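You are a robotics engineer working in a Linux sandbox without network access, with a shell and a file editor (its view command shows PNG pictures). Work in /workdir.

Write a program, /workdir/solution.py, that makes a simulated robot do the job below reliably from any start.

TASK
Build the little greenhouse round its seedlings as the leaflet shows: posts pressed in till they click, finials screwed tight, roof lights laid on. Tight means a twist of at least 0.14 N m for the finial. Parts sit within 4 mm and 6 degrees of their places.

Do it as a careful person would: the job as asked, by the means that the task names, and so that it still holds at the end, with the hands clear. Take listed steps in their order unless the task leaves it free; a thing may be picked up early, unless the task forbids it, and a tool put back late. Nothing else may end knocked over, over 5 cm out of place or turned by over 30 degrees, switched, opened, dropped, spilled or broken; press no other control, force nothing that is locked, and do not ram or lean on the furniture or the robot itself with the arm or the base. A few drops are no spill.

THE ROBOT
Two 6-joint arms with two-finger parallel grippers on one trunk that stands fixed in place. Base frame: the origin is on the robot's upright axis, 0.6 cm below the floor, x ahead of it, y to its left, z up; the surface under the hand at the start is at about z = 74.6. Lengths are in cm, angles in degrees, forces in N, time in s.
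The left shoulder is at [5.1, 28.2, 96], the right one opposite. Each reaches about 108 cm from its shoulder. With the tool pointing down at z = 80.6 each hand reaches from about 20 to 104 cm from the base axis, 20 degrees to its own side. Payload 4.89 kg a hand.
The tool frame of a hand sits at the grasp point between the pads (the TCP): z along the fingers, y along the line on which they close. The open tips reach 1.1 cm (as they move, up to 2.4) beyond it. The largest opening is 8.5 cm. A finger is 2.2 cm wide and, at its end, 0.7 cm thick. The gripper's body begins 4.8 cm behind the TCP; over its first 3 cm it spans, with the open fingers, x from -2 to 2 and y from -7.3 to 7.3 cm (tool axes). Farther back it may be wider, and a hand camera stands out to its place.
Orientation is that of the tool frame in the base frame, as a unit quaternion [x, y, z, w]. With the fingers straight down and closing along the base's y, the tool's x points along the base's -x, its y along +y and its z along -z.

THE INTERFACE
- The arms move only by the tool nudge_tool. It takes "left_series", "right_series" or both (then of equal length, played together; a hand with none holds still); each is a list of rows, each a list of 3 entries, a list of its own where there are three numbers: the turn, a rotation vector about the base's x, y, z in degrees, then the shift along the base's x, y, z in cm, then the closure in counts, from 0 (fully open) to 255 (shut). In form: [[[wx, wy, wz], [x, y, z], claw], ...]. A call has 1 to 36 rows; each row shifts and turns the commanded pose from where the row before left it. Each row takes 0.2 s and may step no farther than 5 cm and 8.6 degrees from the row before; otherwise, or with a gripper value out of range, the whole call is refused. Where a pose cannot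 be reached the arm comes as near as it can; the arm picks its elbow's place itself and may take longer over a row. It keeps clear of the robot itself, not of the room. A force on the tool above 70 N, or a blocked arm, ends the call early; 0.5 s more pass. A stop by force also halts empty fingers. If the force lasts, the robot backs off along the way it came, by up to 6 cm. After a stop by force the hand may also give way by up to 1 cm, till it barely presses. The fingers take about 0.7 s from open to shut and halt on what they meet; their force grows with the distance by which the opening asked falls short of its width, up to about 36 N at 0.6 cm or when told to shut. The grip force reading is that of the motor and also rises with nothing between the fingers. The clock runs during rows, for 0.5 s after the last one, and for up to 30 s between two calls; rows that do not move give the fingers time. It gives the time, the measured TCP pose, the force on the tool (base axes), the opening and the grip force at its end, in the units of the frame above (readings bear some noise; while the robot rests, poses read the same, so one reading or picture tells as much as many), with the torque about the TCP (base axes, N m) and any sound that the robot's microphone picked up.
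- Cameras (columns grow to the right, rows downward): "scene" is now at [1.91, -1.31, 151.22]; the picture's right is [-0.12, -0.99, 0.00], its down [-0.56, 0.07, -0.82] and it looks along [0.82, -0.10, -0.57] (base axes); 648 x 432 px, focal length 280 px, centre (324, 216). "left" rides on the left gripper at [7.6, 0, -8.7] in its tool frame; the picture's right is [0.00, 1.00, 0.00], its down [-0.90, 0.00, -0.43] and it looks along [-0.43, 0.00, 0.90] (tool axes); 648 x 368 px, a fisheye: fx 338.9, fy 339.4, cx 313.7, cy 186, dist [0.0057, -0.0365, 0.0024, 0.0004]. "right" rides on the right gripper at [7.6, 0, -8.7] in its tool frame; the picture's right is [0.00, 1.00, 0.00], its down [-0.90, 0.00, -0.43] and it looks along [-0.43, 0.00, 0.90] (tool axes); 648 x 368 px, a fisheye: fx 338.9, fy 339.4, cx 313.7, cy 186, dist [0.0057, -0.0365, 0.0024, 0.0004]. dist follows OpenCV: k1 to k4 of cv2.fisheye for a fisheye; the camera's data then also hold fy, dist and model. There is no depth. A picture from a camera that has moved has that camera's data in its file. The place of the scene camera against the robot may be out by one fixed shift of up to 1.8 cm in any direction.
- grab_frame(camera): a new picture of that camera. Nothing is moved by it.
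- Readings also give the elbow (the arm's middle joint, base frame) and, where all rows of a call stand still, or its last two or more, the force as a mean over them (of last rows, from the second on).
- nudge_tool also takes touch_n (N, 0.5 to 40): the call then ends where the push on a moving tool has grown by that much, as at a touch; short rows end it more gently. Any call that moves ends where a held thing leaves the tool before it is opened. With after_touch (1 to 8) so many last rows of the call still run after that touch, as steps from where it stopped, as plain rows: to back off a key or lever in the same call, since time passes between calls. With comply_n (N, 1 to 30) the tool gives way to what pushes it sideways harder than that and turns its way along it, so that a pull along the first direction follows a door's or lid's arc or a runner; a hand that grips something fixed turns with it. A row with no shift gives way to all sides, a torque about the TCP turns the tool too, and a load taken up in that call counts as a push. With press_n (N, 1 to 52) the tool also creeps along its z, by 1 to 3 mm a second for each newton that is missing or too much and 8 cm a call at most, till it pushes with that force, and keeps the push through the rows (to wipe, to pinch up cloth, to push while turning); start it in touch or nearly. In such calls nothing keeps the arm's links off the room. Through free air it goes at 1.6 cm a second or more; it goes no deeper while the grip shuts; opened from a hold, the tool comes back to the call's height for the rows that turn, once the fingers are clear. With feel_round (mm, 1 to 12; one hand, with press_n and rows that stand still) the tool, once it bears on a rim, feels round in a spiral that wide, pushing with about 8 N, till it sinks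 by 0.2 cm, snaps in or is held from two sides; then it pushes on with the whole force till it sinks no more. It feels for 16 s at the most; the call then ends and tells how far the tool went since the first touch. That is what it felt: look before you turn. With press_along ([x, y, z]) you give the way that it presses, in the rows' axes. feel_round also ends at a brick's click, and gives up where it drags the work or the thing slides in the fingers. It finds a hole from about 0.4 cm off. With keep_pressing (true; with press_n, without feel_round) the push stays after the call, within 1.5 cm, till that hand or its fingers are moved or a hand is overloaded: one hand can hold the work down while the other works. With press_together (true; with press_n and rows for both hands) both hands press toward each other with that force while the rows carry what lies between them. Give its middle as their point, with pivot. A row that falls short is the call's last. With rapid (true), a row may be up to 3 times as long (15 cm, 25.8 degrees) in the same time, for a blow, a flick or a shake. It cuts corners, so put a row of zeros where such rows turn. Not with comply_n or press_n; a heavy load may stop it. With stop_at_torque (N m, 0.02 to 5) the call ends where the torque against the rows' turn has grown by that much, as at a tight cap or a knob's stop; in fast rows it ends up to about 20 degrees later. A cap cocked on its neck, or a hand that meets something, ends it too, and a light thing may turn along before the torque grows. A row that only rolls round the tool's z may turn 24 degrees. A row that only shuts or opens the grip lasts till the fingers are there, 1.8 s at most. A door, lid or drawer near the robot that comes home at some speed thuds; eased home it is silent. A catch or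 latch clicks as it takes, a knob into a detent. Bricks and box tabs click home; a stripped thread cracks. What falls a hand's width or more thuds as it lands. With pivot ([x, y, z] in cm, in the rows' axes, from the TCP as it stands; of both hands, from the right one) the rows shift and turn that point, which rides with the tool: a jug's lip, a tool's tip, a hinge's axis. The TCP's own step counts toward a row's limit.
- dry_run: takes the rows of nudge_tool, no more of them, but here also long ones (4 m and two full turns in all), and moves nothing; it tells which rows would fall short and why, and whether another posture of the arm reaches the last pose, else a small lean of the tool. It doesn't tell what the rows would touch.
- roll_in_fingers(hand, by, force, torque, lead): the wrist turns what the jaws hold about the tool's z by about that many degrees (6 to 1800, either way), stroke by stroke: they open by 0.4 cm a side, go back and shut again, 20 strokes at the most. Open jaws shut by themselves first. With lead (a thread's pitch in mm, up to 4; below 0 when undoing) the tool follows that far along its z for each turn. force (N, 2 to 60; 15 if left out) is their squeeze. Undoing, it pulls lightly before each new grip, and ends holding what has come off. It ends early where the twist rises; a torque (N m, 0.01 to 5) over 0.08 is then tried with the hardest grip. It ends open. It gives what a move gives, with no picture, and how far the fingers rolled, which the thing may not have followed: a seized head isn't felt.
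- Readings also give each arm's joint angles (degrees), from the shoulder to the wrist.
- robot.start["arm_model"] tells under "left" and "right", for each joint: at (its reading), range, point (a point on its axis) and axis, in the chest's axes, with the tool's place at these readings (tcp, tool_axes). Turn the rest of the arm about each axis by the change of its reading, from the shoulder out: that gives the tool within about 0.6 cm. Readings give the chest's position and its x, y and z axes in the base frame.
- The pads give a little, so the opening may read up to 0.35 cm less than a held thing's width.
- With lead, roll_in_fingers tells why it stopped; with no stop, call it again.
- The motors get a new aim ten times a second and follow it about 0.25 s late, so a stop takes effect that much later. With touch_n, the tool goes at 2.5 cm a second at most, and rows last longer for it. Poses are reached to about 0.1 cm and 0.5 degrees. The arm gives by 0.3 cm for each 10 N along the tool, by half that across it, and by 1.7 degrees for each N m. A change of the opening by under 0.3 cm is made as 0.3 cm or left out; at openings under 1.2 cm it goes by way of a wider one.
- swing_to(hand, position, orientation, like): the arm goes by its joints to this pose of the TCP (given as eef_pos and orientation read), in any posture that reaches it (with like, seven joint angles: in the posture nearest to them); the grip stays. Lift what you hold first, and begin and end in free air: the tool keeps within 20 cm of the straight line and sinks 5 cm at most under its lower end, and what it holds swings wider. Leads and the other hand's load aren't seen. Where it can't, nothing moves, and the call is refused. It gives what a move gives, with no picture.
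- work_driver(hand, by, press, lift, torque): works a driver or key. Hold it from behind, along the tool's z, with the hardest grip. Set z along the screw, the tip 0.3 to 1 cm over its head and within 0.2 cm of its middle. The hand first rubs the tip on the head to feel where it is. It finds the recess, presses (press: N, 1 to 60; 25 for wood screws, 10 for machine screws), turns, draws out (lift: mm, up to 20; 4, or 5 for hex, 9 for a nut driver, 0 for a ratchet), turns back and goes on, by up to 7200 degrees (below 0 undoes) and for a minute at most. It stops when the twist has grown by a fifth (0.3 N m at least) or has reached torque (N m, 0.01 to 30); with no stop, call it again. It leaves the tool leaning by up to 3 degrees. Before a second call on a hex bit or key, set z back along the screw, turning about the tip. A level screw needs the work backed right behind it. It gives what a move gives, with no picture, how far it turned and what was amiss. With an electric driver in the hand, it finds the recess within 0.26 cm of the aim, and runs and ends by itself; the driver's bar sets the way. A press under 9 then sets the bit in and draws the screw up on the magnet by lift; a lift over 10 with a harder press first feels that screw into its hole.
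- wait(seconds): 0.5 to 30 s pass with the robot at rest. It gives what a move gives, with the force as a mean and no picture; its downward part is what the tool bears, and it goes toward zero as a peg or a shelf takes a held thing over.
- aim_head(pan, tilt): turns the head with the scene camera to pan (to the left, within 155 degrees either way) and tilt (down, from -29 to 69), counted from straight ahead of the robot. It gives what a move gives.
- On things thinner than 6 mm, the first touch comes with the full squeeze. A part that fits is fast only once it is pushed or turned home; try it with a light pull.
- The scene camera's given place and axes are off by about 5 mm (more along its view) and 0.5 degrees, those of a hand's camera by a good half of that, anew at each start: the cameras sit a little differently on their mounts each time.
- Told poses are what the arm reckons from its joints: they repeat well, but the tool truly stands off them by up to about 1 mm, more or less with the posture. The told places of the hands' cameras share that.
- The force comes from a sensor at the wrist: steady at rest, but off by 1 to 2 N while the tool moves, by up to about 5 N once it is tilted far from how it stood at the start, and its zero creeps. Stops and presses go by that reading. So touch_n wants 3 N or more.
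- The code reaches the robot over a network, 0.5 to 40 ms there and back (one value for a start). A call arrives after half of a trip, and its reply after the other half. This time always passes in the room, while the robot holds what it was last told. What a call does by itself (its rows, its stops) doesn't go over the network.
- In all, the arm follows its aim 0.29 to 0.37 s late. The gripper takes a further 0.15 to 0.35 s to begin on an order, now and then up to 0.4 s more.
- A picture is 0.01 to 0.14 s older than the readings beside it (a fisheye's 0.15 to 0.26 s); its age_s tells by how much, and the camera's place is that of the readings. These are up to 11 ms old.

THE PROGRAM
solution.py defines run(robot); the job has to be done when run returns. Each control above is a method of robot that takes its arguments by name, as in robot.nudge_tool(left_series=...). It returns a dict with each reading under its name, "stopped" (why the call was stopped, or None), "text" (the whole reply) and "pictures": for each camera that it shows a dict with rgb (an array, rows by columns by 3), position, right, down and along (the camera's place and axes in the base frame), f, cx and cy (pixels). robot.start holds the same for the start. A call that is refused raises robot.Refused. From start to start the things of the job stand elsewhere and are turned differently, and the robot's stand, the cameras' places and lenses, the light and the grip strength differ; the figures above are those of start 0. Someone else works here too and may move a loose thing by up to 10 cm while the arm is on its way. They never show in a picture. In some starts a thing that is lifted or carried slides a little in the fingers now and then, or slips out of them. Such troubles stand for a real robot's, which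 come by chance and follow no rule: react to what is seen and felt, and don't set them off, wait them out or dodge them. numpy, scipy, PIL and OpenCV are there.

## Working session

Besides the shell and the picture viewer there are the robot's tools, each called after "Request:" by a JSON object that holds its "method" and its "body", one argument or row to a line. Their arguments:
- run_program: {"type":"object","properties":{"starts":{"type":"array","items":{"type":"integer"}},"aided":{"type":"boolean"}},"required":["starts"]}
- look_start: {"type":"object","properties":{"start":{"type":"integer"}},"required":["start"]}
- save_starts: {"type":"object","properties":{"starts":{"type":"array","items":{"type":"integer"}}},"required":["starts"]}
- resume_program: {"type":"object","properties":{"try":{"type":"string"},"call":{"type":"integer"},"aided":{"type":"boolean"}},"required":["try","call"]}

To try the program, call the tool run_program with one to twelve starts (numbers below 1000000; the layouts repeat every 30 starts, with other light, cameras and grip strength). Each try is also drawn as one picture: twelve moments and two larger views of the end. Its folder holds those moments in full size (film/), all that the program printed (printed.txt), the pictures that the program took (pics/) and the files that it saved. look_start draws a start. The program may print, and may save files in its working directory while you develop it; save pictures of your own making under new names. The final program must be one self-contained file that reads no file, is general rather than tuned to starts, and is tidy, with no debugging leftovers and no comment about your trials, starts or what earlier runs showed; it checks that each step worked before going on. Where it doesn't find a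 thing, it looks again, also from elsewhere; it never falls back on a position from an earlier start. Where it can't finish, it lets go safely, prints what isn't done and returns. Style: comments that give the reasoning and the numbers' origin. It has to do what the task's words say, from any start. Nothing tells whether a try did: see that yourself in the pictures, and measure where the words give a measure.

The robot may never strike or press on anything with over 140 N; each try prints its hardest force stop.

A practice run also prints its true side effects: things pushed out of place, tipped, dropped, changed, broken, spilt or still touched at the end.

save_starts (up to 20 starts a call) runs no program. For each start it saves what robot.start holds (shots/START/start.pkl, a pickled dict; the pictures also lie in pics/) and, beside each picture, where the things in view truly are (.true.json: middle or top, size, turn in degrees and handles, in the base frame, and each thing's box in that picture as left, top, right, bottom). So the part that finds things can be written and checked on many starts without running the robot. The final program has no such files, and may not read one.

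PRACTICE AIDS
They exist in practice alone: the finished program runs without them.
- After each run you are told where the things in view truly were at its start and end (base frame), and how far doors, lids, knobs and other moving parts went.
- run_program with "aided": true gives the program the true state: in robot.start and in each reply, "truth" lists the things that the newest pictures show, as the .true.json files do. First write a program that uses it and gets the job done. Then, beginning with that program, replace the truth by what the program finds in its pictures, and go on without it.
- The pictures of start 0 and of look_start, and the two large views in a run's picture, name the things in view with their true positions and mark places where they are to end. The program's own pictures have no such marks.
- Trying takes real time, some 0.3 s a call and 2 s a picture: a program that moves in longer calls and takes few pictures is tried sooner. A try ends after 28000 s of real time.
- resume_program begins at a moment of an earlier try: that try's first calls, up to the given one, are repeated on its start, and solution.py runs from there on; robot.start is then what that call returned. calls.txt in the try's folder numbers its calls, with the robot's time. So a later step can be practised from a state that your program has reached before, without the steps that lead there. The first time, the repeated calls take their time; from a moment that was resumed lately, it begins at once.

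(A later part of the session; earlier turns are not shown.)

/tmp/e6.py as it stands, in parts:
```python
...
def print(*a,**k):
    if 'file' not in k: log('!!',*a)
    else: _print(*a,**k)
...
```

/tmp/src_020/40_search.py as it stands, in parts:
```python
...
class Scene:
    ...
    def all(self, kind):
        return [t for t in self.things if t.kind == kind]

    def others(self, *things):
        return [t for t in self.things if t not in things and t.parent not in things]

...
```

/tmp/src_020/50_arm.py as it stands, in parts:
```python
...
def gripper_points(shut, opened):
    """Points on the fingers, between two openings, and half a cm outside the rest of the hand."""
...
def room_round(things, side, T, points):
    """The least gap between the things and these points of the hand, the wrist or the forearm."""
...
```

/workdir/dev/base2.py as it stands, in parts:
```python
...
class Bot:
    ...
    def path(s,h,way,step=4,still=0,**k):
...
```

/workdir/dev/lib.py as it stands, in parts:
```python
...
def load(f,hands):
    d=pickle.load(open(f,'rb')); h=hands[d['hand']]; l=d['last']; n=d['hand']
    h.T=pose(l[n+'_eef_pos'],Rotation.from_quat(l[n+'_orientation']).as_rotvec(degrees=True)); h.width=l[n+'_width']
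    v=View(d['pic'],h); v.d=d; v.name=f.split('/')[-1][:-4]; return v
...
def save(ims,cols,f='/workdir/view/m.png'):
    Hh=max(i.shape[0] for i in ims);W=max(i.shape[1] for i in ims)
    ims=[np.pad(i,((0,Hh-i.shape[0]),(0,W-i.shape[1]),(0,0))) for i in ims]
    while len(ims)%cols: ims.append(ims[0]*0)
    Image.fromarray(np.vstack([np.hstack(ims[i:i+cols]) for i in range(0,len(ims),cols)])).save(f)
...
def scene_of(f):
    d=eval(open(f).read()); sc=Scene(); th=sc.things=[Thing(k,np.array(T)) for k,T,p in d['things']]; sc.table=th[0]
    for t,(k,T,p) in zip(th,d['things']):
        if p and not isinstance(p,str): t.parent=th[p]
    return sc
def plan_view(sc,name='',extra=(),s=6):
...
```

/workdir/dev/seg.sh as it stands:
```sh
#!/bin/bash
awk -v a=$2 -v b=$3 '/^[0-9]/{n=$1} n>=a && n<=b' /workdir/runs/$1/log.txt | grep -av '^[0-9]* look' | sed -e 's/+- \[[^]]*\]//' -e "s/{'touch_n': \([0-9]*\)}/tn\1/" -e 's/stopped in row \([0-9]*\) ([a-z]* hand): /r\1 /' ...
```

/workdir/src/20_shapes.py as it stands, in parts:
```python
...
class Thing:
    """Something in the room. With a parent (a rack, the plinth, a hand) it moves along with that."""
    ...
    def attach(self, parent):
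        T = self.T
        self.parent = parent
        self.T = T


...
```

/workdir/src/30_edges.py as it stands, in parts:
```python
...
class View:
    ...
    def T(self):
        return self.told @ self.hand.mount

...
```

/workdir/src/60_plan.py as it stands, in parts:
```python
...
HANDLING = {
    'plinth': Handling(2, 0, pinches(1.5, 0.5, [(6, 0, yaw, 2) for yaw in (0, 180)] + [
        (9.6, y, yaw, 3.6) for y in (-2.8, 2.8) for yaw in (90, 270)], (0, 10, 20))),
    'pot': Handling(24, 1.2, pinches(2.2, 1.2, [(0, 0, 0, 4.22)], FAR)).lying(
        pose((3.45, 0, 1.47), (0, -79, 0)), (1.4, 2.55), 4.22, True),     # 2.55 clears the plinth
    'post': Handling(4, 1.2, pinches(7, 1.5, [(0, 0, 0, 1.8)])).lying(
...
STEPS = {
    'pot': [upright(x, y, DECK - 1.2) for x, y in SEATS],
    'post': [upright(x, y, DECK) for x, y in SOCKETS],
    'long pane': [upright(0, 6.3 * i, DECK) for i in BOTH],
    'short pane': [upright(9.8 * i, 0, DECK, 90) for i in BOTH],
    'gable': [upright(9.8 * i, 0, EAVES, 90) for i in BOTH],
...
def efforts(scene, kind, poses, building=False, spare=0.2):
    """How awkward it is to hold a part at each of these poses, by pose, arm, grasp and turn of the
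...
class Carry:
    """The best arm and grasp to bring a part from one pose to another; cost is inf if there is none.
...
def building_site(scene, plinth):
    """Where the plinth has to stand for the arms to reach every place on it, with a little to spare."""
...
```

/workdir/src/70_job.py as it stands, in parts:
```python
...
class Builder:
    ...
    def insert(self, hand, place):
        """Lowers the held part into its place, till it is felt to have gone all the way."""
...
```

```bash
cd /workdir && cat dev/build.py dev/e4.py dev/wrap.py dev/drop.sh dev/t20.py dev/sum.py dev/tq.sh; ls dev
```

```text
import glob,sys
# build.py [main.py [checkpoint]] : final program if no argument
s=''.join(open(f).read() for f in sorted(glob.glob('/workdir/src/*.py')))
if len(sys.argv)>1:
    s+=open('/workdir/dev/wrap.py').read()
    if len(sys.argv)>2: s+='CP='+open(sys.argv[2]).read()+'\n'
    s+=open(sys.argv[1]).read()
open('/workdir/solution.py','w').write(s.rstrip()+'\n'); compile(s,'s','exec')
_run=run; _print=print
def print(*a,**k):
    if 'file' not in k: log('!!',*a)
    else: _print(*a,**k)
_pers=Builder.persist
def _p(self,step,*a):
    checkpoint(self,step.__name__); return _pers(self,step,*a)
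Builder.persist=_p
def run(robot):
    _run(Spy(robot))

# ================= development wrapper (not part of the final program)
import pickle as _pk, base64 as _b64, time as _time, zlib as _z
np.set_printoptions(precision=2,suppress=True,linewidth=200)
_LOG=open('log.txt','w')
def log(*a): print(*a,file=_LOG,flush=True)
class Spy:
    def __init__(s,robot,n=0):
        s._r=robot; s.Refused=robot.Refused; s.n=n; s.start=robot.start; s._f=open('calls.pkl','wb')
        if 'left_eef_pos' not in s.start: s.start=s.wait(seconds=.5)
        _pk.dump(('start',{},{k:v for k,v in s.start.items() if k!='pictures'}),s._f)
    def __getattr__(s,name):
        def call(**k):
            r=getattr(s._r,name)(**k); s.n+=1; q=dict(r)
            if name=='grab_frame':
                p=dict(r['pictures'][k['camera']]); p['rgb']=cv2.imencode('.png',p['rgb'])[1]; q['pictures']={k['camera']:p}
                r['pictures'][k['camera']]['n']=s.n; log(s.n,'look',k['camera']); s.truth=r.get('truth')
            else:
                q.pop('pictures',None)
                h=k.get('hand') or ('left' if 'left_series' in k else 'right'); rows=k.get(h+'_series',[])
                extra=[x.replace("the force on the tool changed by as much as was asked; the commanded pose now lies on the row's line, as far along as the tool got",'TOUCH').replace("the force on the tool changed by as much as was asked; the commanded pose now lies on the row's line, as far along as th",'TOUCH')[:200] for x in r['text'].split('\n') if not x.startswith(('left_','right_','chest','head','time','left joints','right joints'))]
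                log(s.n,name[:5],h[0],len(rows),np.sum([a[1] for a in rows],0) if rows else '',rows[-1][2] if rows else '',{a:b for a,b in k.items() if 'series' not in a and a!='hand'} or '','t',r['time'],'p',r[h+'_eef_pos'],'F',r[h+'_force'],'T',r[h+'_wrist_torque'],'w',r[h+'_width'],*extra)
            _pk.dump((name,k,q),s._f); s._f.flush()
            return r
        return call
_vi=View.__init__
def _v(self,picture,hand): _vi(self,picture,hand); self.name=str(picture.get('n'))
View.__init__=_v
_refit=refit; _FITS=open('fits.pkl','wb')
def refit(thing,views,things,spread,about=None):
    state=[(t.kind,t.T,things.index(t.parent) if t.parent in things else None) for t in things]
    f=_refit(thing,views,things,spread,about)
    if len(views)<=3:
        v=views[0]; log('   fit',v.name,thing.kind,'held' if isinstance(thing.parent,Hand) else '',f.change,'+-',f.doubt,'share %.2f/%.2f of %d'%(f.share,f.weakest,f.count))
        _pk.dump(dict(n=int(v.name),ns=[int(w.name) for w in views],share=f.share,weakest=f.weakest,change=f.change,state=state,index=things.index(thing),spread=spread,about=about,mount=v.hand.mount,hand=v.hand.name,T=v.fingers.T,width=v.hand.width,after=thing.T),_FITS); _FITS.flush()
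    return f
def _trace(cls,name):
    fn=getattr(cls,name)
    def w(self,*a,**k):
        log('>>',name,*[x if isinstance(x,str) else x.kind+str(x.T[:3,3]) if isinstance(x,Thing) else '%s|%.0f'%(x[:3,3],yaw_of(x)) if np.shape(x)==(4,4) else '%s tilt %.0f cost %.1f'%(x.arm,x.grasp.tilt,x.cost) if isinstance(x,Carry) and x.cost<np.inf else '' for x in a])
        return fn(self,*a,**k)
    setattr(cls,name,w)
for _n in ('survey','find_again','grasp','insert','set_aside','put_down','slide','install','let_go'): _trace(Builder,_n)
def checkpoint(b,name):
    th=b.scene.things; up=lambda t: t.parent.name if isinstance(t.parent,Hand) else th.index(t.parent) if t.parent else None
    d=dict(n=b.hands['left'].robot.n,things=[(t.kind,t.local.tolist(),up(t)) for t in th],busy=b.busy,hands={n:(h.mount.tolist(),h.closure) for n,h in b.hands.items()})
    open('cp_%d.txt'%d['n'],'w').write(repr(d)); log('## checkpoint',b.hands['left'].robot.n,name)
def restore(robot,d):
    b=Builder(Spy(robot,d['n'])); th=b.scene.things=[Thing(k,np.array(T)) for k,T,p in d['things']]; b.scene.table=th[0]; b.house=th[1]; b.busy=d['busy']
    for t,(k,T,p) in zip(th,d['things']):
        if isinstance(p,str): t.parent=b.hands[p]; b.hands[p].load=t
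        elif p: t.parent=th[p]
    for n,(m,c) in d['hands'].items(): b.hands[n].mount=np.array(m); b.hands[n].closure=c
    return b
#!/bin/bash
# drop.sh "python settings"
(cat /workdir/dev/e6.py; echo "$1") > /tmp/e6.py; python /workdir/dev/build.py /tmp/e6.py
# t20.py run:n  : play the install loop on a recorded fallen state
import sys; sys.path.insert(0,'/workdir/dev')
from lib import *
from t19 import scene_at
for k in list(SHAPES): SHAPES['junk '+k]=SHAPES[k]
for a in sys.argv[1:]:
    name,n=a.split(':'); sc,p=scene_at(name,int(n)); house=sc.things[1]; t0=time.time()
    for t in sc.things: t.kind=t.kind.replace('junk ','')
    bed_down(sc,p); goal=house.T@STEPS[p.kind][-1]
    print(a,p.kind,p.middle-(0,0,sc.level),p.T[:3,2],end=' :: ')
    for _ in range(5):
        c=Carry(sc,p,p.T,goal,building=True)
        if c.cost<np.inf: print('BUILD',c.arm,c.grasp.tilt,'%.1f'%c.cost,end=''); break
        f=first_to_move(sc,p); s=spare_place(sc,f,[goal] if f is p else house.T@np.array(STEPS[f.kind]),footprint(sc,[house]))
        if s is None: print('FAIL',f.kind,f is p,end=''); break
        c=Carry(sc,f,f.T,s); print('move',f.kind,'self' if f is p else 'other',c.choice[1],c.grasp.tilt,'to',s[:2,3].round(),'lying' if s[2,2]<.7 else 'up',end='; '); f.T=s if s[2,2]<.7 else upright(*s[:2,3],sc.level,yaw_of(s))
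    print(' %.0fs'%(time.time()-t0))
# sum.py RUNPREFIX: troubles, screwing, gauge stats
import sys,glob,re,collections,numpy as np
G=collections.defaultdict(list); Hh=collections.defaultdict(list)
for d in sorted(glob.glob(f'/workdir/runs/{sys.argv[1]}*'),key=lambda d:int(d.split('start')[-1])):
    L=open(d+'/log.txt').read().split('\n'); n=0; out=[]; kind=None; last=None; deg=0; fr=[]; insp=collections.Counter()
    for l in L:
        if l[:1].isdigit(): n=int(l.split()[0])
        if l.startswith('>> install'): kind=re.match(r'>> install ([a-z ]*) \[',l)[1]; deg=0; k=0
        if l.startswith('gauge'): G[kind].append((float(l.split()[-1]),d.split('start')[-1],n))
        if l.startswith('height'): last=float(l.split()[1])
        if l.startswith('>> let_go') and last is not None: Hh[kind].append(last); last=None
        if l.startswith('inspect'):
            k+=1
            if k>1: out.append(f'{n}:relook {kind}')
        if 'feel_round' in l: out.append(f'{n}:feel_round {kind} {last:.2f}')
        if 'thud' in l or 'crack' in l: out.append(f'{n}:'+l[l.index('heard'):][:20])
        m=re.search(r'fingers rolled: (-?[\d.]+)',l)
        if m:
            deg+=float(m[1])
            if 'stopped' in l: out.append('%d%s'%(deg,'T' if 'asked for' in l else l[l.index('stopped'):]))
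        if l.startswith('!!'): out.append(f'{n}:'+l[3:].replace('; trying again','').replace('The greenhouse is built.','BUILT').replace('the ','')[:110])
    print(d.split('start')[-1],' | '.join(out))
for k in Hh:
    g=np.array([a[0] for a in G[k]] or [0]); h=np.array(Hh[k])
    print('%-10s gauge %.2f..%.2f..%.2f final %.2f..%.2f..%.2f'%(k,g.min(),np.median(g),g.max(),h.min(),np.median(h),h.max()),[('%.2f'%a,b,c) for a,b,c in G[k] if abs(a)>.3])
#!/bin/bash
/workdir/dev/tr.sh $1 | sed -e 's/[0-9]*:FOUND plinth[^|]*|//g' -e 's/[0-9]*:thud|//g' -e 's/cannot be brought within reach/NOREACH/g' -e 's/ err[^|]* true / true /g' -e 's/is not where it was/gone/g' -e 's/roof light/light/g' -e 's/The greenhouse is built./END/' | python -c "
import sys,re
for l in sys.stdin:
    out=[];seen=[]
    for e in l.strip().split('|'):
        k=re.sub(r'[-\d. ]+','',e)
        if 'DROP' in k or k==':ins': seen=[]
        if seen.count(k)<1+3*(k==':aside' and not any('NOREACH' in s for s in seen)): out.append(e)
        seen.append(k)
    print('|'.join(out))"
base0.py
base1.py
base2.py
build.py
cps.pkl
crop.py
drop.sh
e1.py
e2.py
e3.py
e4.py
e5.py
e6.py
held.py
kin0.py
lg.sh
lib.py
m1.py
m2.py
m3.py
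m4.py
mL0.npy
mR0.npy
mont.py
s0.py
scenes.pkl
seg.sh
sk.py
sub.py
sum.py
t1.py
t10.py
t11.py
t12.py
t13.py
t14.py
t15.py
t16.py
t17.py
t18.py
t19.py
t2.py
t20.py
t21.py
t22.py
t23.py
t24.py
t25.py
t26.py
t27.py
t28.py
t29.py
t3.py
t30.py
t31.py
t32.py
t4.py
t5.py
t6.py
t7.py
t8.py
t9.py
tq.sh
tr.sh
truth.py
vf.py
vis0.py
vm.py
vz.py
wrap.py
```

```bash
cd /workdir && cat dev/lib.py; cat dev/t19.py; ls runs/022_start125 | head -30; grep -n -i "cannot\|trying again\|giving" runs/022_start125/printed.txt | head -20; grep -n -i "cannot\|trying again\|giving" runs/022_start129/printed.txt | head
```

```text
import glob,pickle,json,os,sys,time
for _f in sorted(glob.glob('/workdir/src/*.py')): exec(compile(open(_f).read(),_f,'exec'))
from PIL import Image
def log(*a): pass
for _k in list(SHAPES): SHAPES["junk "+_k]=SHAPES[_k]
np.set_printoptions(precision=3,suppress=True,linewidth=200)
class H:
    def __init__(s,name,mount=None): s.name=name; s.mount=np.eye(4) if mount is None else mount
def load(f,hands):
    d=pickle.load(open(f,'rb')); h=hands[d['hand']]; l=d['last']; n=d['hand']
    h.T=pose(l[n+'_eef_pos'],Rotation.from_quat(l[n+'_orientation']).as_rotvec(degrees=True)); h.width=l[n+'_width']
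    v=View(d['pic'],h); v.d=d; v.name=f.split('/')[-1][:-4]; return v
def hands0(): return {'left':H('left',np.load('/workdir/dev/mL0.npy')),'right':H('right',np.load('/workdir/dev/mR0.npy'))}
def hands(): return {'left':H('left'),'right':H('right')}
def overlay(v,outlines,s=2,crop=None,gam=.75):
    im=(255*(v.rgb/255.)**gam).astype(np.uint8)
    os_=[o for o in outlines if o.view is v and len(o.points)]
    if crop and os_:
        P=np.vstack([o.pixels for o in os_]); c=(P.min(0)+P.max(0))/2; W,Hh=crop
        s=min(8,W/(np.ptp(P[:,0])+24),Hh/(np.ptp(P[:,1])+24)); off=np.array([W/2,Hh/2])-c*s
    elif crop: W,Hh=crop; s=W/648; off=np.zeros(2)
    else: W,Hh=int(648*s),int(368*s); off=np.zeros(2)
    im=cv2.warpAffine(im,np.array([[s,0,off[0]],[0,s,off[1]]]),(W,Hh),flags=cv2.INTER_CUBIC)
    for o in os_:
        d=o.offsets(); w=(o.strength*np.exp(-.5*((o.places-d[:,None])/.8)**2)).max(1)
        for p,k in zip(v.project(apply(o.thing.T,o.points))*s+off,w):
            cv2.circle(im,(int(p[0]*16),int(p[1]*16)),20,(0,255,255) if k>.15 else (255,0,255),-1,cv2.LINE_AA,4)
    cv2.putText(im,getattr(v,'name',''),(3,14),0,.5,(255,255,0),1)
    return im
def save(ims,cols,f='/workdir/view/m.png'):
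    Hh=max(i.shape[0] for i in ims);W=max(i.shape[1] for i in ims)
    ims=[np.pad(i,((0,Hh-i.shape[0]),(0,W-i.shape[1]),(0,0))) for i in ims]
    while len(ims)%cols: ims.append(ims[0]*0)
    Image.fromarray(np.vstack([np.hstack(ims[i:i+cols]) for i in range(0,len(ims),cols)])).save(f)
def truths(s):
    seen={}
    for f in glob.glob(f'/workdir/shots/{s}/pics/*.true.json'):
        for t in json.load(open(f))['things']: seen[(t['name'],tuple(np.round(t['centre'])))]=t
    for f in glob.glob(f'/workdir/runs/007_start{s}/S*.pkl'):
        for t in pickle.load(open(f,'rb'))['truth'] or []: seen[(t['name'],tuple(np.round(t['centre'])))]=t
    return list(seen.values())
from scipy.spatial import cKDTree
def shape_mode():
    """outline points follow a rebuilt shape"""
    def offsets(self):
        if not len(self.points): return np.zeros(0)
        P=self.thing.shape.edges[:,:3]; d,i=cKDTree(P).query(self.points)
        Q=np.where((d<.03)[:,None],P[i],self.points)
        return dot(self.view.project(apply(self.thing.T,Q))-self.pixels,self.across)
    Outline.offsets=offsets
def flat(z): return Thing('table',upright(0,0,z),shape=Shape(box('table',(40,130),100,(-2,-.5))))
def wire(v,ths,crop=(660,400),gam=.75):
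    im=(255*(v.rgb/255.)**gam).astype(np.uint8); L=[]
    for t in ths:
        e=t.shape.edges; s=e[:,:3]-apply(inv(t.T),v.T[:3,3]); e=e[(dot(s,e[:,6:9])<0)|(dot(s,e[:,9:12])<0)]
        L.append(v.project(apply(t.T,e[:,:3])))
    P=np.vstack(L); P=P[v.shows(P)]; c=(P.min(0)+P.max(0))/2; W,Hh=crop
    s=min(10,W/(np.ptp(P[:,0])+24),Hh/(np.ptp(P[:,1])+24)); off=np.array([W/2,Hh/2])-c*s
    im=cv2.warpAffine(im,np.array([[s,0,off[0]],[0,s,off[1]]]),(W,Hh),flags=cv2.INTER_CUBIC)
    for p in P*s+off: cv2.circle(im,(int(p[0]*16),int(p[1]*16)),16,(0,255,255),-1,cv2.LINE_AA,4)
    cv2.putText(im,getattr(v,'name',''),(3,14),0,.5,(255,255,0),1)
    return im
def ortho(v,T,xr,yr,res):
    X,Y=np.meshgrid(np.arange(xr[0],xr[1],res),np.arange(yr[1],yr[0],-res))
    uv=v.project(apply(T,np.stack([X,Y,0*X],-1))).astype(np.float32)
    from vis0 import grid
    return grid(cv2.remap(v.rgb,uv,None,cv2.INTER_CUBIC),xr,yr,res)
NAME={'greenhouse plinth':'plinth','potted seedling':'pot','corner post':'post','ridge beam':'beam'}
def true_things(s):
    tr=truths(s); Z=[t for t in tr if 'plinth' in t['name']][0]['centre'][2]-1.2; things=[]
    for t in tr:
        k=NAME.get(t['name'],t['name'])
        if k in SHAPES: things.append(Thing(k,upright(*t['centre'][:2],Z+{'post':1.7,'long pane':.6,'short pane':.6}.get(k,0),t['yaw']+(90 if k=='gable' else 0))))
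    return Z,things
def rays_of(v,uv):
    m=(np.asarray(uv,float)-v.centre)/v.focal; d=np.hypot(m[...,0],m[...,1])+1e-9; th=d.copy()
    for _ in range(8): th=d/np.polyval(v.lens,th*th)
    return np.concatenate([m*(np.sin(th)/d)[...,None],np.cos(th)[...,None]],-1)@v.T[:3,:3].T
def stream(f):
    out=[]
    with open(f,'rb') as h:
        while True:
            try: out.append(pickle.load(h))
            except EOFError: return out
class Run:
    def __init__(s,name):
        s.dir=sorted(glob.glob(f'/workdir/runs/{name}*'))[0] if not os.path.isdir(f'/workdir/runs/{name}') else f'/workdir/runs/{name}'
        s.calls=stream(s.dir+'/calls.pkl'); s.fits=stream(s.dir+'/fits.pkl')
        first=[int(l.split()[0]) for l in open(s.dir+'/log.txt') if l[0].isdigit()][0]; s.off=first-1
    def reply(s,n): return s.calls[n-s.off][2]
    def view(s,n,mount=None):
        name,k,q=s.calls[n-s.off]; p=dict(q['pictures'][k['camera']]); p['rgb']=cv2.imdecode(p['rgb'],1); c=k['camera']
        m=n
        while c+'_eef_pos' not in s.reply(m): m-=1
        l=s.reply(m)
        if mount is None:
            f=[f for f in s.fits if f['hand']==c]; mount=min(f,key=lambda f:abs(f['n']-n))['mount'] if f else np.eye(4)
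        h=H(c,mount); h.T=pose(l[c+'_eef_pos'],Rotation.from_quat(l[c+'_orientation']).as_rotvec(degrees=True)); h.width=l[c+'_width']
        v=View(p,h); v.name=str(n); return v
    def state(s,f):
        th=[Thing(k,T) for k,T,p in f['state']]
        for t,(k,T,p) in zip(th,f['state']):
            if p is not None: t.attach(th[p])
        return th,th[f['index']]
def scene_of(f):
    d=eval(open(f).read()); sc=Scene(); th=sc.things=[Thing(k,np.array(T)) for k,T,p in d['things']]; sc.table=th[0]
    for t,(k,T,p) in zip(th,d['things']):
        if p and not isinstance(p,str): t.parent=th[p]
    return sc
def plan_view(sc,name='',extra=(),s=6):
    im=np.full((72*s,120*s,3),255,np.uint8); Ti=inv(sc.table.T)
    px=lambda P:(np.stack([118-apply(Ti,P)[...,1],66-apply(Ti,P)[...,0]],-1)*s).astype(np.int32)
    for t in sc.things[1:]:
        c={'plinth':(160,60,40),'pot':(230,120,60),'finial':(200,170,0),'roof light':(120,120,120)}.get(t.kind,(0,0,255) if 'pane' in t.kind else (0,140,60))
        cv2.polylines(im,[cv2.convexHull(px(apply(t.T,t.shape.corners)))],True,c,1,cv2.LINE_AA)
    for t in extra: cv2.polylines(im,[cv2.convexHull(px(apply(t.T,t.shape.corners)))],True,(255,0,255),1,cv2.LINE_AA)
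    cv2.polylines(im,[px(apply(sc.table.T,np.array([(0,120,0),(0,0,0),(66,0,0)])))],False,(0,0,0),1)
    for side in (1,-1):
        a=np.linspace(-1.3,1.3,60); cv2.polylines(im,[px(arm_base(side)+90*np.stack([np.cos(a),np.sin(a),0*a],-1))],False,(200,200,200),1)
    cv2.putText(im,str(name),(3,14),0,.5,(0,0,0),1); return im
import sys; sys.path.insert(0,'/workdir/dev')
from lib import *
def scene_at(name,n):
    r=Run(name); f=[f for f in r.fits if f['n']<=n][-1]; f=max([g for g in r.fits if g['n']==f['n'] and g['index']==f['index']],key=lambda g:g['share']); th,p=r.state(f); p.T=f['after']; sc=Scene(); sc.things=th; sc.table=th[0]; return sc,p
SHAPES['junk pot']=SHAPES['pot']
if __name__=='__main__':
  for a in sys.argv[1:]:
    name,n=a.split(':'); sc,p=scene_at(name,int(n)); h=HANDLING[p.kind]; e=efforts(sc,p.kind,[p.T])[0]
    print(a,p.kind,p.middle,p.T[:3,2])
    for g,gr in enumerate(h.grasps):
        for k,side in enumerate((1,-1)):
            t=e[k,g].argmin()
            if e[k,g,t]<np.inf:
                T=p.T@h.turns[t]@gr.T; P=gripper_points(gr.width,gr.width+1.4)
                print('  ',g,gr.tilt,side,'%.1f'%e[k,g,t],[(x.kind,round(float(room_round([x],side,T,P)),2)) for x in sc.others(p) if room_round([x],side,T,P)<.3],end=';')
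    print()
    if os.environ.get("S"): t0=time.time(); s=spare_place(sc,p,[sc.things[1].T@STEPS[p.kind][0]],footprint(sc,[sc.things[1]])); print('\n ->',s is not None and (s[:3,3],s[:3,2]),time.time()-t0)
calls.pkl
calls.txt
cp_0.txt
cp_112.txt
cp_136.txt
cp_161.txt
cp_184.txt
cp_22.txt
cp_284.txt
cp_46.txt
cp_72.txt
cp_92.txt
film
film.png
fits.pkl
log.txt
pics
printed.txt
solution.py
```

```bash
cd /workdir && cat dev/e6.py; dev/seg.sh 022_start125 282 292 200; echo; dev/seg.sh 022_start129 250 258 200; cat > /tmp/a.py <<'E'
import sys; sys.path.insert(0,'/workdir/dev')
from lib import *
ims=[]
for f in ('runs/022_start125/cp_284.txt','runs/022_start129/cp_252.txt'):
    sc=scene_of(f)
    for t in sc.things: t.kind=t.kind.replace('junk ','')
    ims.append(plan_view(sc,f))
    for p in sc.all('finial'):
        print(p.T[:3,3],p.parent and p.parent.kind, Carry(sc,p,p.T,p.T).cost,[Carry(sc,p,p.T,sc.things[1].T@g,building=True).cost for g in STEPS['finial']])
save(ims,2)
E
python /tmp/a.py
```

```text
# drop test: parts are let fall on purpose, then have to be found and fitted
_run=run; _print=print
def print(*a,**k):
    if 'file' not in k: log('!!',*a)
    else: _print(*a,**k)
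_R=None; _ARM=[None]; _done={}
_pers=Builder.persist
def _p(self,step,*a):
    checkpoint(self,step.__name__)
    try: return _pers(self,step,*a)
    except GivenUp:
        if not a or not isinstance(a[0],str) or a[0] not in SKIP: raise
        h=self.hands[self.busy]
        if h.load: raise
        bad=[t for t in self.stock(a[0]) if t in _done]; bad=([t for t in bad if t is self.lost] or [t for t in bad if t.toppled] or bad)[:1]
        log('!! SKIPPED',a[0],len(bad)); self.lost=None
        for t in bad: t.kind='junk '+t.kind
Builder.persist=_p
_pick=Builder.pick_up
def _pk2(self,part,carry):
    hand=_pick(self,part,carry)
    if part not in _done and _R.random()<DROPS.get(part.kind,0):
        _done[part]=1; _ARM[0]=hand
        if _R.random()<LOW: _drop(hand,[raised(hand.T,-1)]*3,1)
    return hand
Builder.pick_up=_pk2
def _drop(hand,way,k):
    _ARM[0]=None; way=way[:k+2]; c=int(255*(1-(hand.width+1.2)/8.5))
    rows=[[turn_of(b@inv(a)).tolist(),(b-a)[:3,3].tolist(),255 if i<k else c] for i,(a,b) in enumerate(zip([hand.T,*way],way))]
    hand.order('nudge_tool',**{hand.name+'_series':rows}); log('!! DROPPED',hand.load.kind,'from',hand.load.T[:3,3])
    hand.order('nudge_tool',**{hand.name+'_series':[[[0,0,0],[0,0,2],c]]*2+[[[0,0,0],[0,0,0],255]]})
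    raise Trouble('slipped out')
_mv=Hand.move
def _mv2(self,*st,step=3.5):
    if _ARM[0] is self:
        way=[T for a,b in zip([self.T,*st],st) for T in between(self.side,a,b,step)]
        _drop(self,way,int(_R.integers(0,max(1,int(len(way)*.7)))))
    return _mv(self,*st,step=step)
Hand.move=_mv2
_fa=Builder.find_again
def _fa2(self,thing):
    try: _fa(self,thing)
    finally:
        N={'pot':'potted','post':'corner','beam':'ridge','plinth':'greenh'}.get(thing.kind,thing.kind)
        tr=[t for t in self.hands['left'].robot.truth or [] if t['name'].startswith(N)]
        t=min(tr,key=lambda t:norm(thing.middle-t['centre']),default=None)
        log('!! FOUND',thing.kind,thing.middle-(0,0,self.scene.level),'tilt %.0f'%np.degrees(np.arccos(thing.T[2,2]*.999999)),*(('err',thing.middle-t['centre'],'true',t['tilt']) if t else ()))
Builder.find_again=_fa2
def run(robot):
    global _R
    _R=np.random.default_rng(int(1e4*abs(np.sum(robot.start['left_eef_pos'])))+SEED)
    _run(Spy(robot))
_bi=Builder.__init__
def _b(self,robot):
    _bi(self,robot); self.to_do={k:v for k,v in self.to_do.items() if k in SKIP or not ONLY}
Builder.__init__=_b
282 r 10 [0.14 0.11 -0.19] 154 p [79.04 -13.86 94.67] F [0.0 -0.3 0.2] w 3.37
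283 roll_ r 0 {'by': 800 'force': 20 'torque': 0.2 'lead': 1} p [79.02 -13.95 94.65] F [0.4 -0.2 0.0] w 3.37 fingers rolled: 534.0 strokes: 5 stopped: the twist at the wrist rose to the torque asked f
>> let_go plinth[78.28 -4.21 73.65]
284 r 4 [0. 0. 4.5] 154 p [78.99 -13.94 99.16] F [0.2 0.0 0.0] w 3.37
## checkpoint 284 w
>> install finial [9.8 0. 18.1]|0
>> set_aside finial[77.2 -20.33 73.69] 
!! the finial cannot be brought within reach; trying again
>> find_again finial[77.2 -20.33 73.69]
285 r 12 [-4.65 -6.39 8.6 ] 0 p [74.36 -20.32 107.76] F [0.3 -0.2 -0.2] w 8.51
287 r 8 [-8.82 11.99 0. ] 0 p [65.51 -8.38 107.83] F [0.5 -0.5 0.2] w 8.51
289 r 12 [15.43 -23.95 -0.07] 0 p [80.86 -32.29 107.69] F [0.1 0.4 0.2] w 8.51
 fit 286 plinth [-0.08 -0.2 0. 0. 0. -0.13] 0.81/0.78 of 1898
 fit 286 pot [0.23 -0.05 0. 0. 0. 0. ] 0.73/0.70 of 253
 fit 286 pot [0.26 -0.05 0. 0. 0. -0.26] 0.74/0.72 of 253
 fit 286 pot [0.13 -0.01 0. 0. 0. -0.03] 0.71/0.66 of 174
 fit 286 pot [0.12 -0.01 0. 0. 0. 0.4 ] 0.70/0.64 of 167
 fit 286 finial [0.09 0.03 0. 0. 0. -0.01] 0.82/0.83 of 163
 fit 286 finial [0. 0. 0. 0. 0. -0.04] 0.80/0.81 of 163
seek finial 0.94290924 0.8041903851942206
 fit 286 finial [-0.04 0. 0. 0. 0. -0. ] 0.00/0.05 of 31
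seek finial 0.23628974 0.0
 fit 286 finial [-0.01 0.01 0. 0. 0. 0. ] 0.10/0.05 of 116
seek finial 0.13802312 0.10163747073367183
291 r 8 [-2.02 11.99 -9.74] 0 p [78.9 -20.33 97.94] F [0.3 -0.2 0.4] w 8.51

250 r 1 [0.08 -0.02 0.02] 158 p [82.26 -7.75 94.42] F [0.2 0.1 0.2] w 3.25
251 roll_ r 0 {'by': 800 'force': 20 'torque': 0.2 'lead': 1} p [82.17 -7.89 94.4] F [0.2 0.0 0.2] w 3.36 fingers rolled: 535.0 strokes: 5 stopped: the twist at the wrist rose to the torque asked for
>> let_go plinth[81.45 1.96 73.39]
252 r 4 [0. 0. 4.5] 154 p [82.12 -7.89 98.88] F [-0.2 -0.2 0.3] w 3.36
## checkpoint 252 w
>> install finial [9.8 0. 18.1]|0
>> set_aside finial[96.64 6.85 73.42] 
!! the finial cannot be brought within reach; trying again
>> find_again finial[96.64 6.85 73.42]
253 r 12 [0.18 14.74 5.58] 0 p [82.27 6.92 104.45] F [0.0 -0.6 0.6] w 8.5
255 r 8 [-11.42 11.93 -1.36] 0 p [70.89 18.8 103.15] F [0.1 -0.3 0.5] w 8.5
257 r 12 [18.01 -23.95 1.31] 0 p [88.9 -5.13 104.46] F [-0.2 -0.3 0.3] w 8.5
 fit 254 plinth [0.02 -0.14 0. 0. 0. -0.02] 0.90/0.88 of 1126
 fit 254 finial [0.14 0.04 0. 0. 0. -0.01] 0.83/0.79 of 117
 fit 254 finial [0.4 0. 0. 0. 0. -0.02] 0.83/0.78 of 117
seek finial 0.75990826 0.8315275255180332
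 fit 254 finial [-0.12 0.13 0. 0. 0. -0. ] 0.00/0.02 of 112
seek finial 0.14293796 0.0
[ 79.147 -13.971  91.755] plinth 3.342978529135406 [np.float64(3.342978529135406), np.float64(4.436685166756332)]
[ 77.199 -20.331  73.688] None inf [inf, inf]
[82.243 -7.806 91.491] plinth 3.6139668742815854 [np.float64(3.6139668742815854), inf]
[96.641  6.851 73.421] None inf [inf, inf]
```

View /workdir/view/m.png

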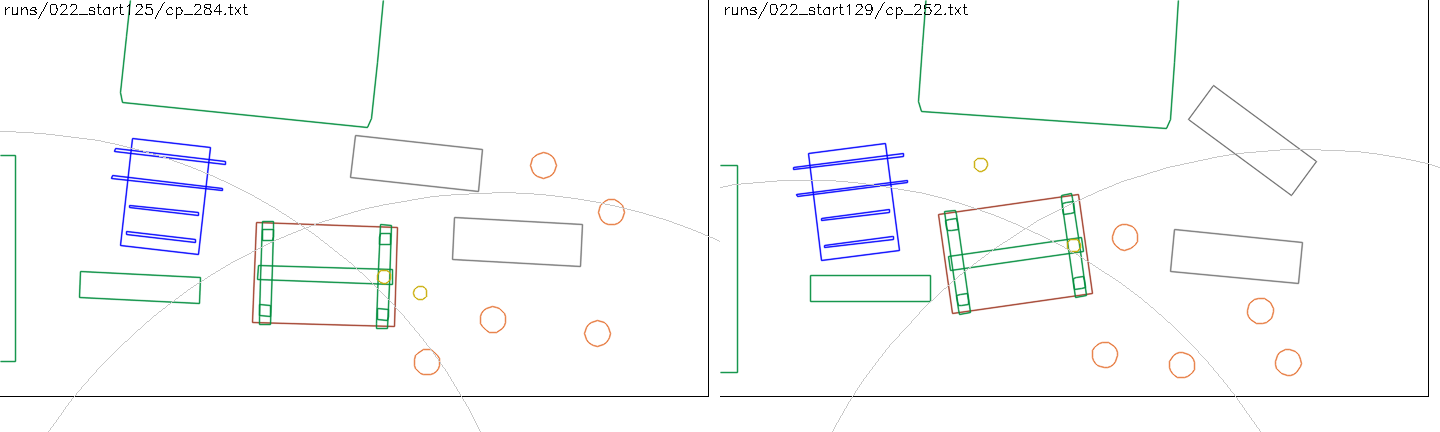

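```bash
cd /workdir && cat > /tmp/a.py <<'E'
import sys; sys.path.insert(0,'/workdir/dev')
from lib import *
for r in ('022_start125','020_start125','022_start129','020_start129'):
    fs=sorted(glob.glob(f'runs/{r}/cp_*.txt'),key=lambda f:int(f.split('_')[-1][:-4]))[1:]
    last=None
    for f in fs:
        sc=scene_of(f)
        s=str([t.T[:2,3].round() for t in sc.things if 'finial' in t.kind or t.kind=='plinth'])
        if s!=last: print(f,s)
        last=s
E
python /tmp/a.py; grep -n "DROPPED\|FOUND" runs/022_start125/log.txt runs/022_start129/log.txt | head -20; grep -n ">> " runs/020_start125/log.txt | grep -A3 "install finial";  grep -n ">> " runs/020_start129/log.txt | grep -A3 "install finial"; cat dev/t31.py
```

```text
runs/022_start125/cp_22.txt [array([78., -4.]), array([63., 11.]), array([ 77., -20.])]
runs/022_start125/cp_284.txt [array([78., -4.]), array([ 79., -14.]), array([ 77., -20.])]
runs/020_start125/cp_22.txt [array([78., -4.]), array([63., 12.]), array([ 77., -20.])]
runs/020_start125/cp_441.txt [array([78., -4.]), array([ 79., -14.]), array([ 77., -20.])]
runs/020_start125/cp_479.txt [array([78., -4.]), array([ 79., -14.]), array([77.,  6.])]
runs/022_start129/cp_22.txt [array([81.,  2.]), array([ 76., -16.]), array([97.,  7.])]
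runs/022_start129/cp_46.txt [array([82.,  2.]), array([ 76., -16.]), array([97.,  7.])]
runs/022_start129/cp_69.txt [array([81.,  2.]), array([ 76., -16.]), array([97.,  7.])]
runs/022_start129/cp_252.txt [array([81.,  2.]), array([82., -8.]), array([97.,  7.])]
runs/020_start129/cp_22.txt [array([81.,  2.]), array([ 75., -16.]), array([97.,  7.])]
runs/020_start129/cp_475.txt [array([81.,  2.]), array([82., -8.]), array([97.,  7.])]
runs/020_start129/cp_517.txt [array([81.,  2.]), array([82., -8.]), array([80., 12.])]
runs/020_start129/cp_537.txt [array([82.,  2.]), array([82., -8.]), array([81., 12.])]
runs/022_start125/log.txt:383:!! FOUND finial [64.72  3.77  1.4 ] tilt 0
runs/022_start125/log.txt:401:!! DROPPED finial from [64.7   3.85 78.18]
runs/022_start125/log.txt:431:!! FOUND finial [65.44  0.87  0.85] tilt 123
runs/022_start125/log.txt:550:!! FOUND finial [ 77.28 -20.24   1.4 ] tilt 0
runs/022_start125/log.txt:583:!! FOUND finial [ 77.28 -20.25   1.4 ] tilt 0
runs/022_start125/log.txt:617:!! FOUND finial [ 77.28 -20.21   1.4 ] tilt 0
runs/022_start125/log.txt:650:!! FOUND finial [ 77.26 -20.23   1.4 ] tilt 0
runs/022_start125/log.txt:682:!! FOUND finial [ 77.25 -20.24   1.4 ] tilt 0
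runs/022_start129/log.txt:376:!! DROPPED finial from [ 75.59 -15.47  77.94]
runs/022_start129/log.txt:407:!! FOUND finial [ 75.61 -15.59   1.4 ] tilt 0
runs/022_start129/log.txt:498:!! FOUND finial [96.5   6.89  1.4 ] tilt 0
runs/022_start129/log.txt:540:!! FOUND finial [96.79  6.89  1.4 ] tilt 0
runs/022_start129/log.txt:570:!! FOUND finial [96.82  6.87  1.4 ] tilt 0
runs/022_start129/log.txt:599:!! FOUND finial [96.81  6.85  1.4 ] tilt 0
runs/022_start129/log.txt:629:!! FOUND finial [96.77  6.87  1.4 ] tilt 0
797:>> install finial [-9.8  0.  18.1]|0
798:>> grasp finial[62.76 11.5  73.69] right tilt 0 cost 2.4
812:>> insert  [-9.8  0.  18.1]|180
840:>> let_go  plinth[78.37 -4.04 73.62]
843:>> install finial [ 9.8  0.  18.1]|0
844:>> set_aside finial[ 77.34 -20.18  73.69]  
845:>> grasp finial[ 77.34 -20.18  73.69] right tilt 30 cost 6.6
858:>> put_down  [ 64.12 -21.87  73.69]|-173
868:>> install finial [-9.8  0.  18.1]|0
869:>> set_aside finial[ 75.46 -15.52  73.39]  
870:>> grasp finial[ 75.46 -15.52  73.39] right tilt 10 cost 3.8
882:>> put_down  [ 72.5  -18.27  73.39]|-168
--
933:>> install finial [ 9.8  0.  18.1]|0
934:>> set_aside finial[96.54  6.89 73.39]  
935:>> grasp finial[96.54  6.89 73.39] left tilt 30 cost 9.3
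949:>> put_down  [66.1   8.17 73.39]|161
# planning dry run on mixed layouts: things of layout a, robot stand of layout b
import sys; sys.path.insert(0,'/workdir/dev')
from lib import *
C=pickle.load(open('dev/cps.pkl','rb'))
def d(a,b): return '(%.0f,%.0f|%.0f)'%(*(b-a)[:2,3],yaw_of(inv(a)@b))
for arg in sys.argv[1:]:
    a,b=map(int,arg.split(':')); sc=scene_of(C[a]); tb=scene_of(C[b]).table.T; M=upright(*tb[:2,3],sc.level,yaw_of(tb))@inv(sc.table.T)
    for t in sc.things:
        if not t.parent: t.T=M@t.T
    t0=time.time(); pl=sc.things[1]; print('==',arg,end=' ')
    site=building_site(sc,pl)
    if site is None: print('NO SITE',flush=True); continue
    met,sw=in_the_way(sc,pl,site); print('site',d(pl.T,site),len(met),end=' ')
    for t in met:
        T=spare_place(sc,t,site@np.array(STEPS[t.kind]),sw)
        if T is not None: t.T=T
        else: print('NOCLEAR',t.kind,end=' ')
    pl.T=site; rack=sc.all('pane rack')[0]; home=rack.T
    for k,places in STEPS.items():
        if k!='pot': places=sorted(places,key=lambda p:-norm((pl.T@p)[:3,3]-arm_base(1)))
        for i,p in enumerate(places):
            parts=[t for t in sc.things if t.kind==k and t.parent is not pl]
            if 'pane' in k:
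                fam=family(rack,sc.things)
                T=rack_site(sc,fam[1],home,parts,pl.T@np.array(places[i:]),len(fam)==2)
                if T is None: print('NORACK',end=' ')
                elif not np.allclose(T,rack.T):
                    met,sw=in_the_way(sc,rack,T); print('rack',d(home,T),len(met),'gap %.1f'%sideways_gap(sc.all('post rack')[0],sw),end=' '); rack.T=T
            for _ in range(5):
                c,t=min([(Carry(sc,t,t.T,pl.T@p,True),t) for t in parts],key=lambda a:a[0].cost)
                if c.cost<np.inf or t.parent or _==4: break
                f=first_to_move(sc,t); T=spare_place(sc,f,pl.T@np.array([p] if f is t else STEPS[f.kind]),footprint(sc,[pl])); print('relay',f.kind,end=' ')
                if T is None: break
                f.T=T
            if c.cost==np.inf: print('FAIL',k,end=' ')
            t.attach(pl); t.local=p
    print('%.0fs'%(time.time()-t0),flush=True)
```

```bash
cd /workdir && cat > /tmp/a.py <<'E'
import sys; sys.path.insert(0,'/workdir/dev')
from lib import *
for f in ('runs/020_start125/cp_441.txt','runs/020_start129/cp_475.txt','runs/022_start125/cp_284.txt','runs/022_start129/cp_252.txt'):
    sc=scene_of(f)
    p=[t for t in sc.all('finial') if not t.parent][0]
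    print(f,p.T[:3,3]-(0,0,sc.level),Carry(sc,p,p.T,p.T).cost)
    h=HANDLING[p.kind]; e=efforts(sc,p.kind,[p.T])[0]
    for g,gr in enumerate(h.grasps[:6]):
        for k,side in enumerate((1,-1)):
            best=None
            for t in range(24):
                if e[k,g,t]<np.inf:
                    T=p.T@h.turns[t]@gr.T; P=gripper_points(gr.width,gr.width+1.4)
                    r=min((round(float(room_round([x],side,T,P)),2),x.kind) for x in sc.others(p)[1:]),round(float(room_round([sc.table],side,T,P)),2)
                    best=r if best is None else max(best,r)
            print('  ',gr.tilt,side,best,end=';')
    print()
E
python /tmp/a.py; diff /tmp/src_020/60_plan.py src/60_plan.py | head -80; diff /tmp/src_020/50_arm.py src/50_arm.py
```

```text
runs/020_start125/cp_441.txt [ 77.339 -20.18    0.   ] 7.470479202270508
   0 1 None;   0 -1 ((-4.98, 'finial'), 0.15);   10 1 ((-6.89, 'finial'), 0.15);   10 -1 ((-3.58, 'finial'), 0.15);   20 1 ((-6.42, 'finial'), 0.15);   20 -1 ((-1.81, 'finial'), 0.15);   30 1 ((-6.36, 'finial'), 0.15);   30 -1 ((1.69, 'roof light'), 0.15);   40 1 ((-6.82, 'finial'), 0.15);   40 -1 ((1.73, 'plinth'), 0.15);   50 1 ((-7.16, 'finial'), -0.58);   50 -1 ((1.64, 'roof light'), -0.58);
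runs/020_start129/cp_475.txt [96.535  6.886  0.   ] 11.60804875560813
   0 1 None;   0 -1 None;   10 1 None;   10 -1 None;   20 1 ((-1.21, 'gable'), 0.15);   20 -1 None;   30 1 ((0.56, 'beam'), 0.15);   30 -1 None;   40 1 ((0.09, 'gable'), 0.15);   40 -1 ((-5.17, 'gable'), 0.15);   50 1 ((-0.32, 'gable'), -0.58);   50 -1 ((-5.91, 'gable'), -0.58);
runs/022_start125/cp_284.txt [ 77.199 -20.331   0.005] inf
   0 1 None;   0 -1 ((-4.98, 'finial'), 0.16);   10 1 ((-6.93, 'finial'), 0.16);   10 -1 ((-3.62, 'finial'), 0.16);   20 1 ((-6.44, 'finial'), 0.16);   20 -1 ((-1.85, 'finial'), 0.16);   30 1 ((-6.35, 'finial'), 0.16);   30 -1 ((-0.86, 'pot'), 0.16);   40 1 ((-6.86, 'finial'), 0.16);   40 -1 ((-1.69, 'pot'), 0.16);   50 1 ((-7.22, 'finial'), -0.58);   50 -1 ((-2.72, 'pot'), -0.58);
runs/022_start129/cp_252.txt [96.641  6.851  0.005] inf
   0 1 None;   0 -1 None;   10 1 None;   10 -1 None;   20 1 ((-1.17, 'gable'), 0.16);   20 -1 None;   30 1 ((0.11, 'long pane'), 0.16);   30 -1 None;   40 1 ((0.04, 'gable'), 0.16);   40 -1 ((-5.26, 'gable'), 0.16);   50 1 ((-0.79, 'gable'), -0.58);   50 -1 ((-5.68, 'gable'), -0.58);
62c62,63
<     'gable': Handling(2, 0.8, pinches(1.4, 1.4, [(1.5, 0, 0, 1.8)])).lying(
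---
>     'gable': Handling(2, 0.8, pinches(1.4, 1.4, [(1.5, 0, 0, 1.8)])
>                       + pinches(1.95, 1.2, [(1.5, 0, 0, 1.8)])).lying(      # 1.95 clears the post rack
72,73c73,74
< # The hand can't turn a finial over that far above the table, but let go at 30 degrees it rights itself.
< HANDLING['finial'].rests += [upright(yaw=yaw) @ pose((0, 0, 0.42), (0, -30, 0)) for yaw in range(0, 360, 45)]
---
> # So near the table the hand can't turn a finial all the way up, but let go at 30 degrees it rights itself.
> HANDLING['finial'].rests += [upright(yaw=yaw) @ pose((0, 0, 1), (0, -30, 0)) for yaw in range(0, 360, 45)]
180c181,183
<         if least < min(1, before - 0.05) or loose and after < min(3.2, before - 0.05):
---
>         # The emptied post rack may stand too close to the pane rack, and may then be nudged a little.
>         margin = -1.5 if other.kind == 'post rack' and thing.kind == 'pane rack' else 1
>         if least < min(margin, before - 0.05) or loose and after < min(3.2, before - 0.05):
233c236
<     foot = footprint(scene, [part])
---
>     foot, cleared = footprint(scene, [part]), copy.copy(scene)
235a239,241
>     cleared.things = scene.others(*near)
>     if Carry(cleared, part, part.T, part.T).cost == np.inf:
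>         return part
251a258,277
> def tell_ends(scene, part, views):
>     """Outlines tell neither the ends of a lying post apart, nor a lying finial from a standing one.
>     The post's pale tenon does, and so does the finial's dark bore."""
>     def light(T, points, facing=(1, 0, 0)):
>         weights = [max(0.01, unit(apply(inv(T), view.T[:3, 3])) @ facing) ** 2 for view in views]
>         return np.average([np.median(view.light(apply(T, points))) for view in views], weights=weights)
> 
>     if part.kind == 'post' and part.toppled:
>         tenon, beside = (list(itertools.product([0.6], (-y, y), (-0.5, -0.9))) for y in (0.4, 0.9))
>         part.T = max(part.T, part.T @ pose((0, 0, 10), (180, 0, 0)), key=lambda T: light(T, tenon) - light(T, beside) / 2)
>     if part.kind == 'finial':
>         knurl = apply(part.T, (0, 0, 0.8))
>         poses = [upright(*knurl[:2], scene.level, yaw) @ HANDLING['finial'].rests[0] for yaw in range(0, 360, 5)]
>         bores = [light(T, [(0, 0, 0)], (0, 0, -1)) for T in poses]
>         log('ends', min(bores), 5 * np.argmin(bores))
>         if min(bores) < 3.85:       # brass doesn't get darker than 4.1, even in shade
>             part.T = poses[np.argmin(bores)]
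>             scene.follow(part, views, (0.15, 0.15, 0, 0, 0, 8), pose(knurl))
> 
> 
267c293,294
<             cost = 4 * len(met) + Carry(scene, handle, handle.T, poses[i] @ inv(start) @ handle.T, slide=True).cost / 3
---
>             cost = 4 * len(met) + 6 * max(0, 1 - sideways_gap(scene.all('post rack')[0], swept))
>             cost += Carry(scene, handle, handle.T, poses[i] @ inv(start) @ handle.T, slide=True).cost / 3
```

```bash
cd /workdir && rm -rf /tmp/src_022 && cp -r src /tmp/src_022 && cat > /tmp/a.py <<'E'
import sys; sys.path.insert(0,'/workdir/dev')
from lib import *
C=pickle.load(open('dev/cps.pkl','rb'))
def in_its_turn(scene, kind, site):
    kinds, future = list(STEPS)[:list(STEPS).index(kind) + 1], copy.copy(scene)
    future.things = [t for t in scene.things if t.kind not in kinds[:-1]] + [Thing(k, site @ T) for k in kinds for T in STEPS[k]]
    return future
for a in map(int,sys.argv[1:]):
    sc=scene_of(C[a]); pl=sc.things[1]; pl.T=building_site(sc,pl)
    for t,p in zip(sc.all('pot'),STEPS['pot']): t.attach(pl); t.local=p
    print(a,end=': ')
    for p in sc.things:
        if p.kind in STEPS and not p.parent:
            n,l=(Carry(s,p,p.T,p.T).cost for s in (sc,in_its_turn(sc,p.kind,pl.T)))
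            if l>n+.3 or p.kind=='finial': print(p.kind,(p.T-pl.T)[:2,3].round(),'%.1f>%.1f'%(n,l),end=' | ')
    print(flush=True)
E
python /tmp/a.py 0 1 2 3 4 5 6 7 8 9 > /tmp/o1 & python /tmp/a.py 10 11 12 13 14 15 16 17 18 19 > /tmp/o2; wait; cat /tmp/o1 /tmp/o2
```

```text
0: beam [-14.   7.] 1.1>3.0 | finial [4. 8.] inf>inf | finial [-12. -22.] 0.7>0.7 | 
1: beam [-12.  -6.] 1.2>3.1 | finial [-16.  17.] 0.7>0.7 | finial [  3. -19.] 0.8>3.9 | 
2: beam [-10.  -2.] 3.1>8.0 | finial [-2.  6.] inf>inf | finial [ 20. -21.] 1.4>1.4 | 
3: finial [-10. -24.] 0.8>0.7 | finial [23. 11.] 6.8>5.6 | 
4: beam [-6. -5.] 6.9>inf | finial [-11. -11.] 0.7>3.7 | finial [-6. 11.] inf>inf | 
5: beam [-14.  -2.] 1.1>1.6 | finial [-15.  16.] 0.7>0.7 | finial [ -1. -16.] 0.9>7.5 | 
6: finial [-10. -40.] 0.7>0.7 | finial [22. 14.] 9.1>5.0 | 
7: finial [  1. -49.] 0.7>0.7 | finial [  6. -19.] 0.8>1.6 | 
8: beam [-15.   4.] 1.1>3.1 | finial [-11. -31.] 0.7>0.7 | finial [13. 14.] 3.9>7.8 | 
9: finial [ -6. -17.] 0.7>4.2 | finial [15.  5.] 6.4>11.5 | 
10: beam [-7. -7.] 3.2>5.6 | gable [-6. 18.] 1.0>1.3 | finial [-2. 37.] 0.7>0.7 | finial [  0. -20.] 0.7>3.9 | 
11: beam [-8.  6.] 3.1>4.6 | finial [-15.  -6.] 0.7>5.1 | finial [ 5. 43.] 0.7>0.7 | 
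12: beam [-5. -9.] 1.2>3.3 | gable [-7. 13.] 1.1>2.0 | finial [-10.  -5.] inf>inf | finial [ -7. -42.] 0.7>0.7 | 
13: beam [-17.   3.] 1.1>3.4 | finial [-17. -42.] 0.7>0.7 | finial [-13.  18.] 0.7>0.7 | 
14: finial [-17.  12.] 0.9>0.7 | finial [-7. 23.] 6.8>0.7 | 
15: beam [-9. -5.] 3.2>5.7 | finial [-2. -1.] inf>inf | finial [-0. 14.] 1.0>1.4 | 
16: finial [-23.  14.] 0.7>0.7 | finial [-11. -19.] 0.7>0.7 | 
17: beam [-15.  -1.] 1.2>3.3 | finial [-20.   3.] 0.7>0.8 | finial [-11. -14.] 0.7>0.7 | 
18: beam [-4. -9.] 3.3>5.6 | finial [ -9. -34.] 0.7>0.7 | finial [14. 17.] 1.7>0.7 | 
19: beam [-9. -6.] 3.0>5.6 | finial [12. 13.] 0.8>7.7 | finial [ 6. 41.] 1.9>1.0 | 
```

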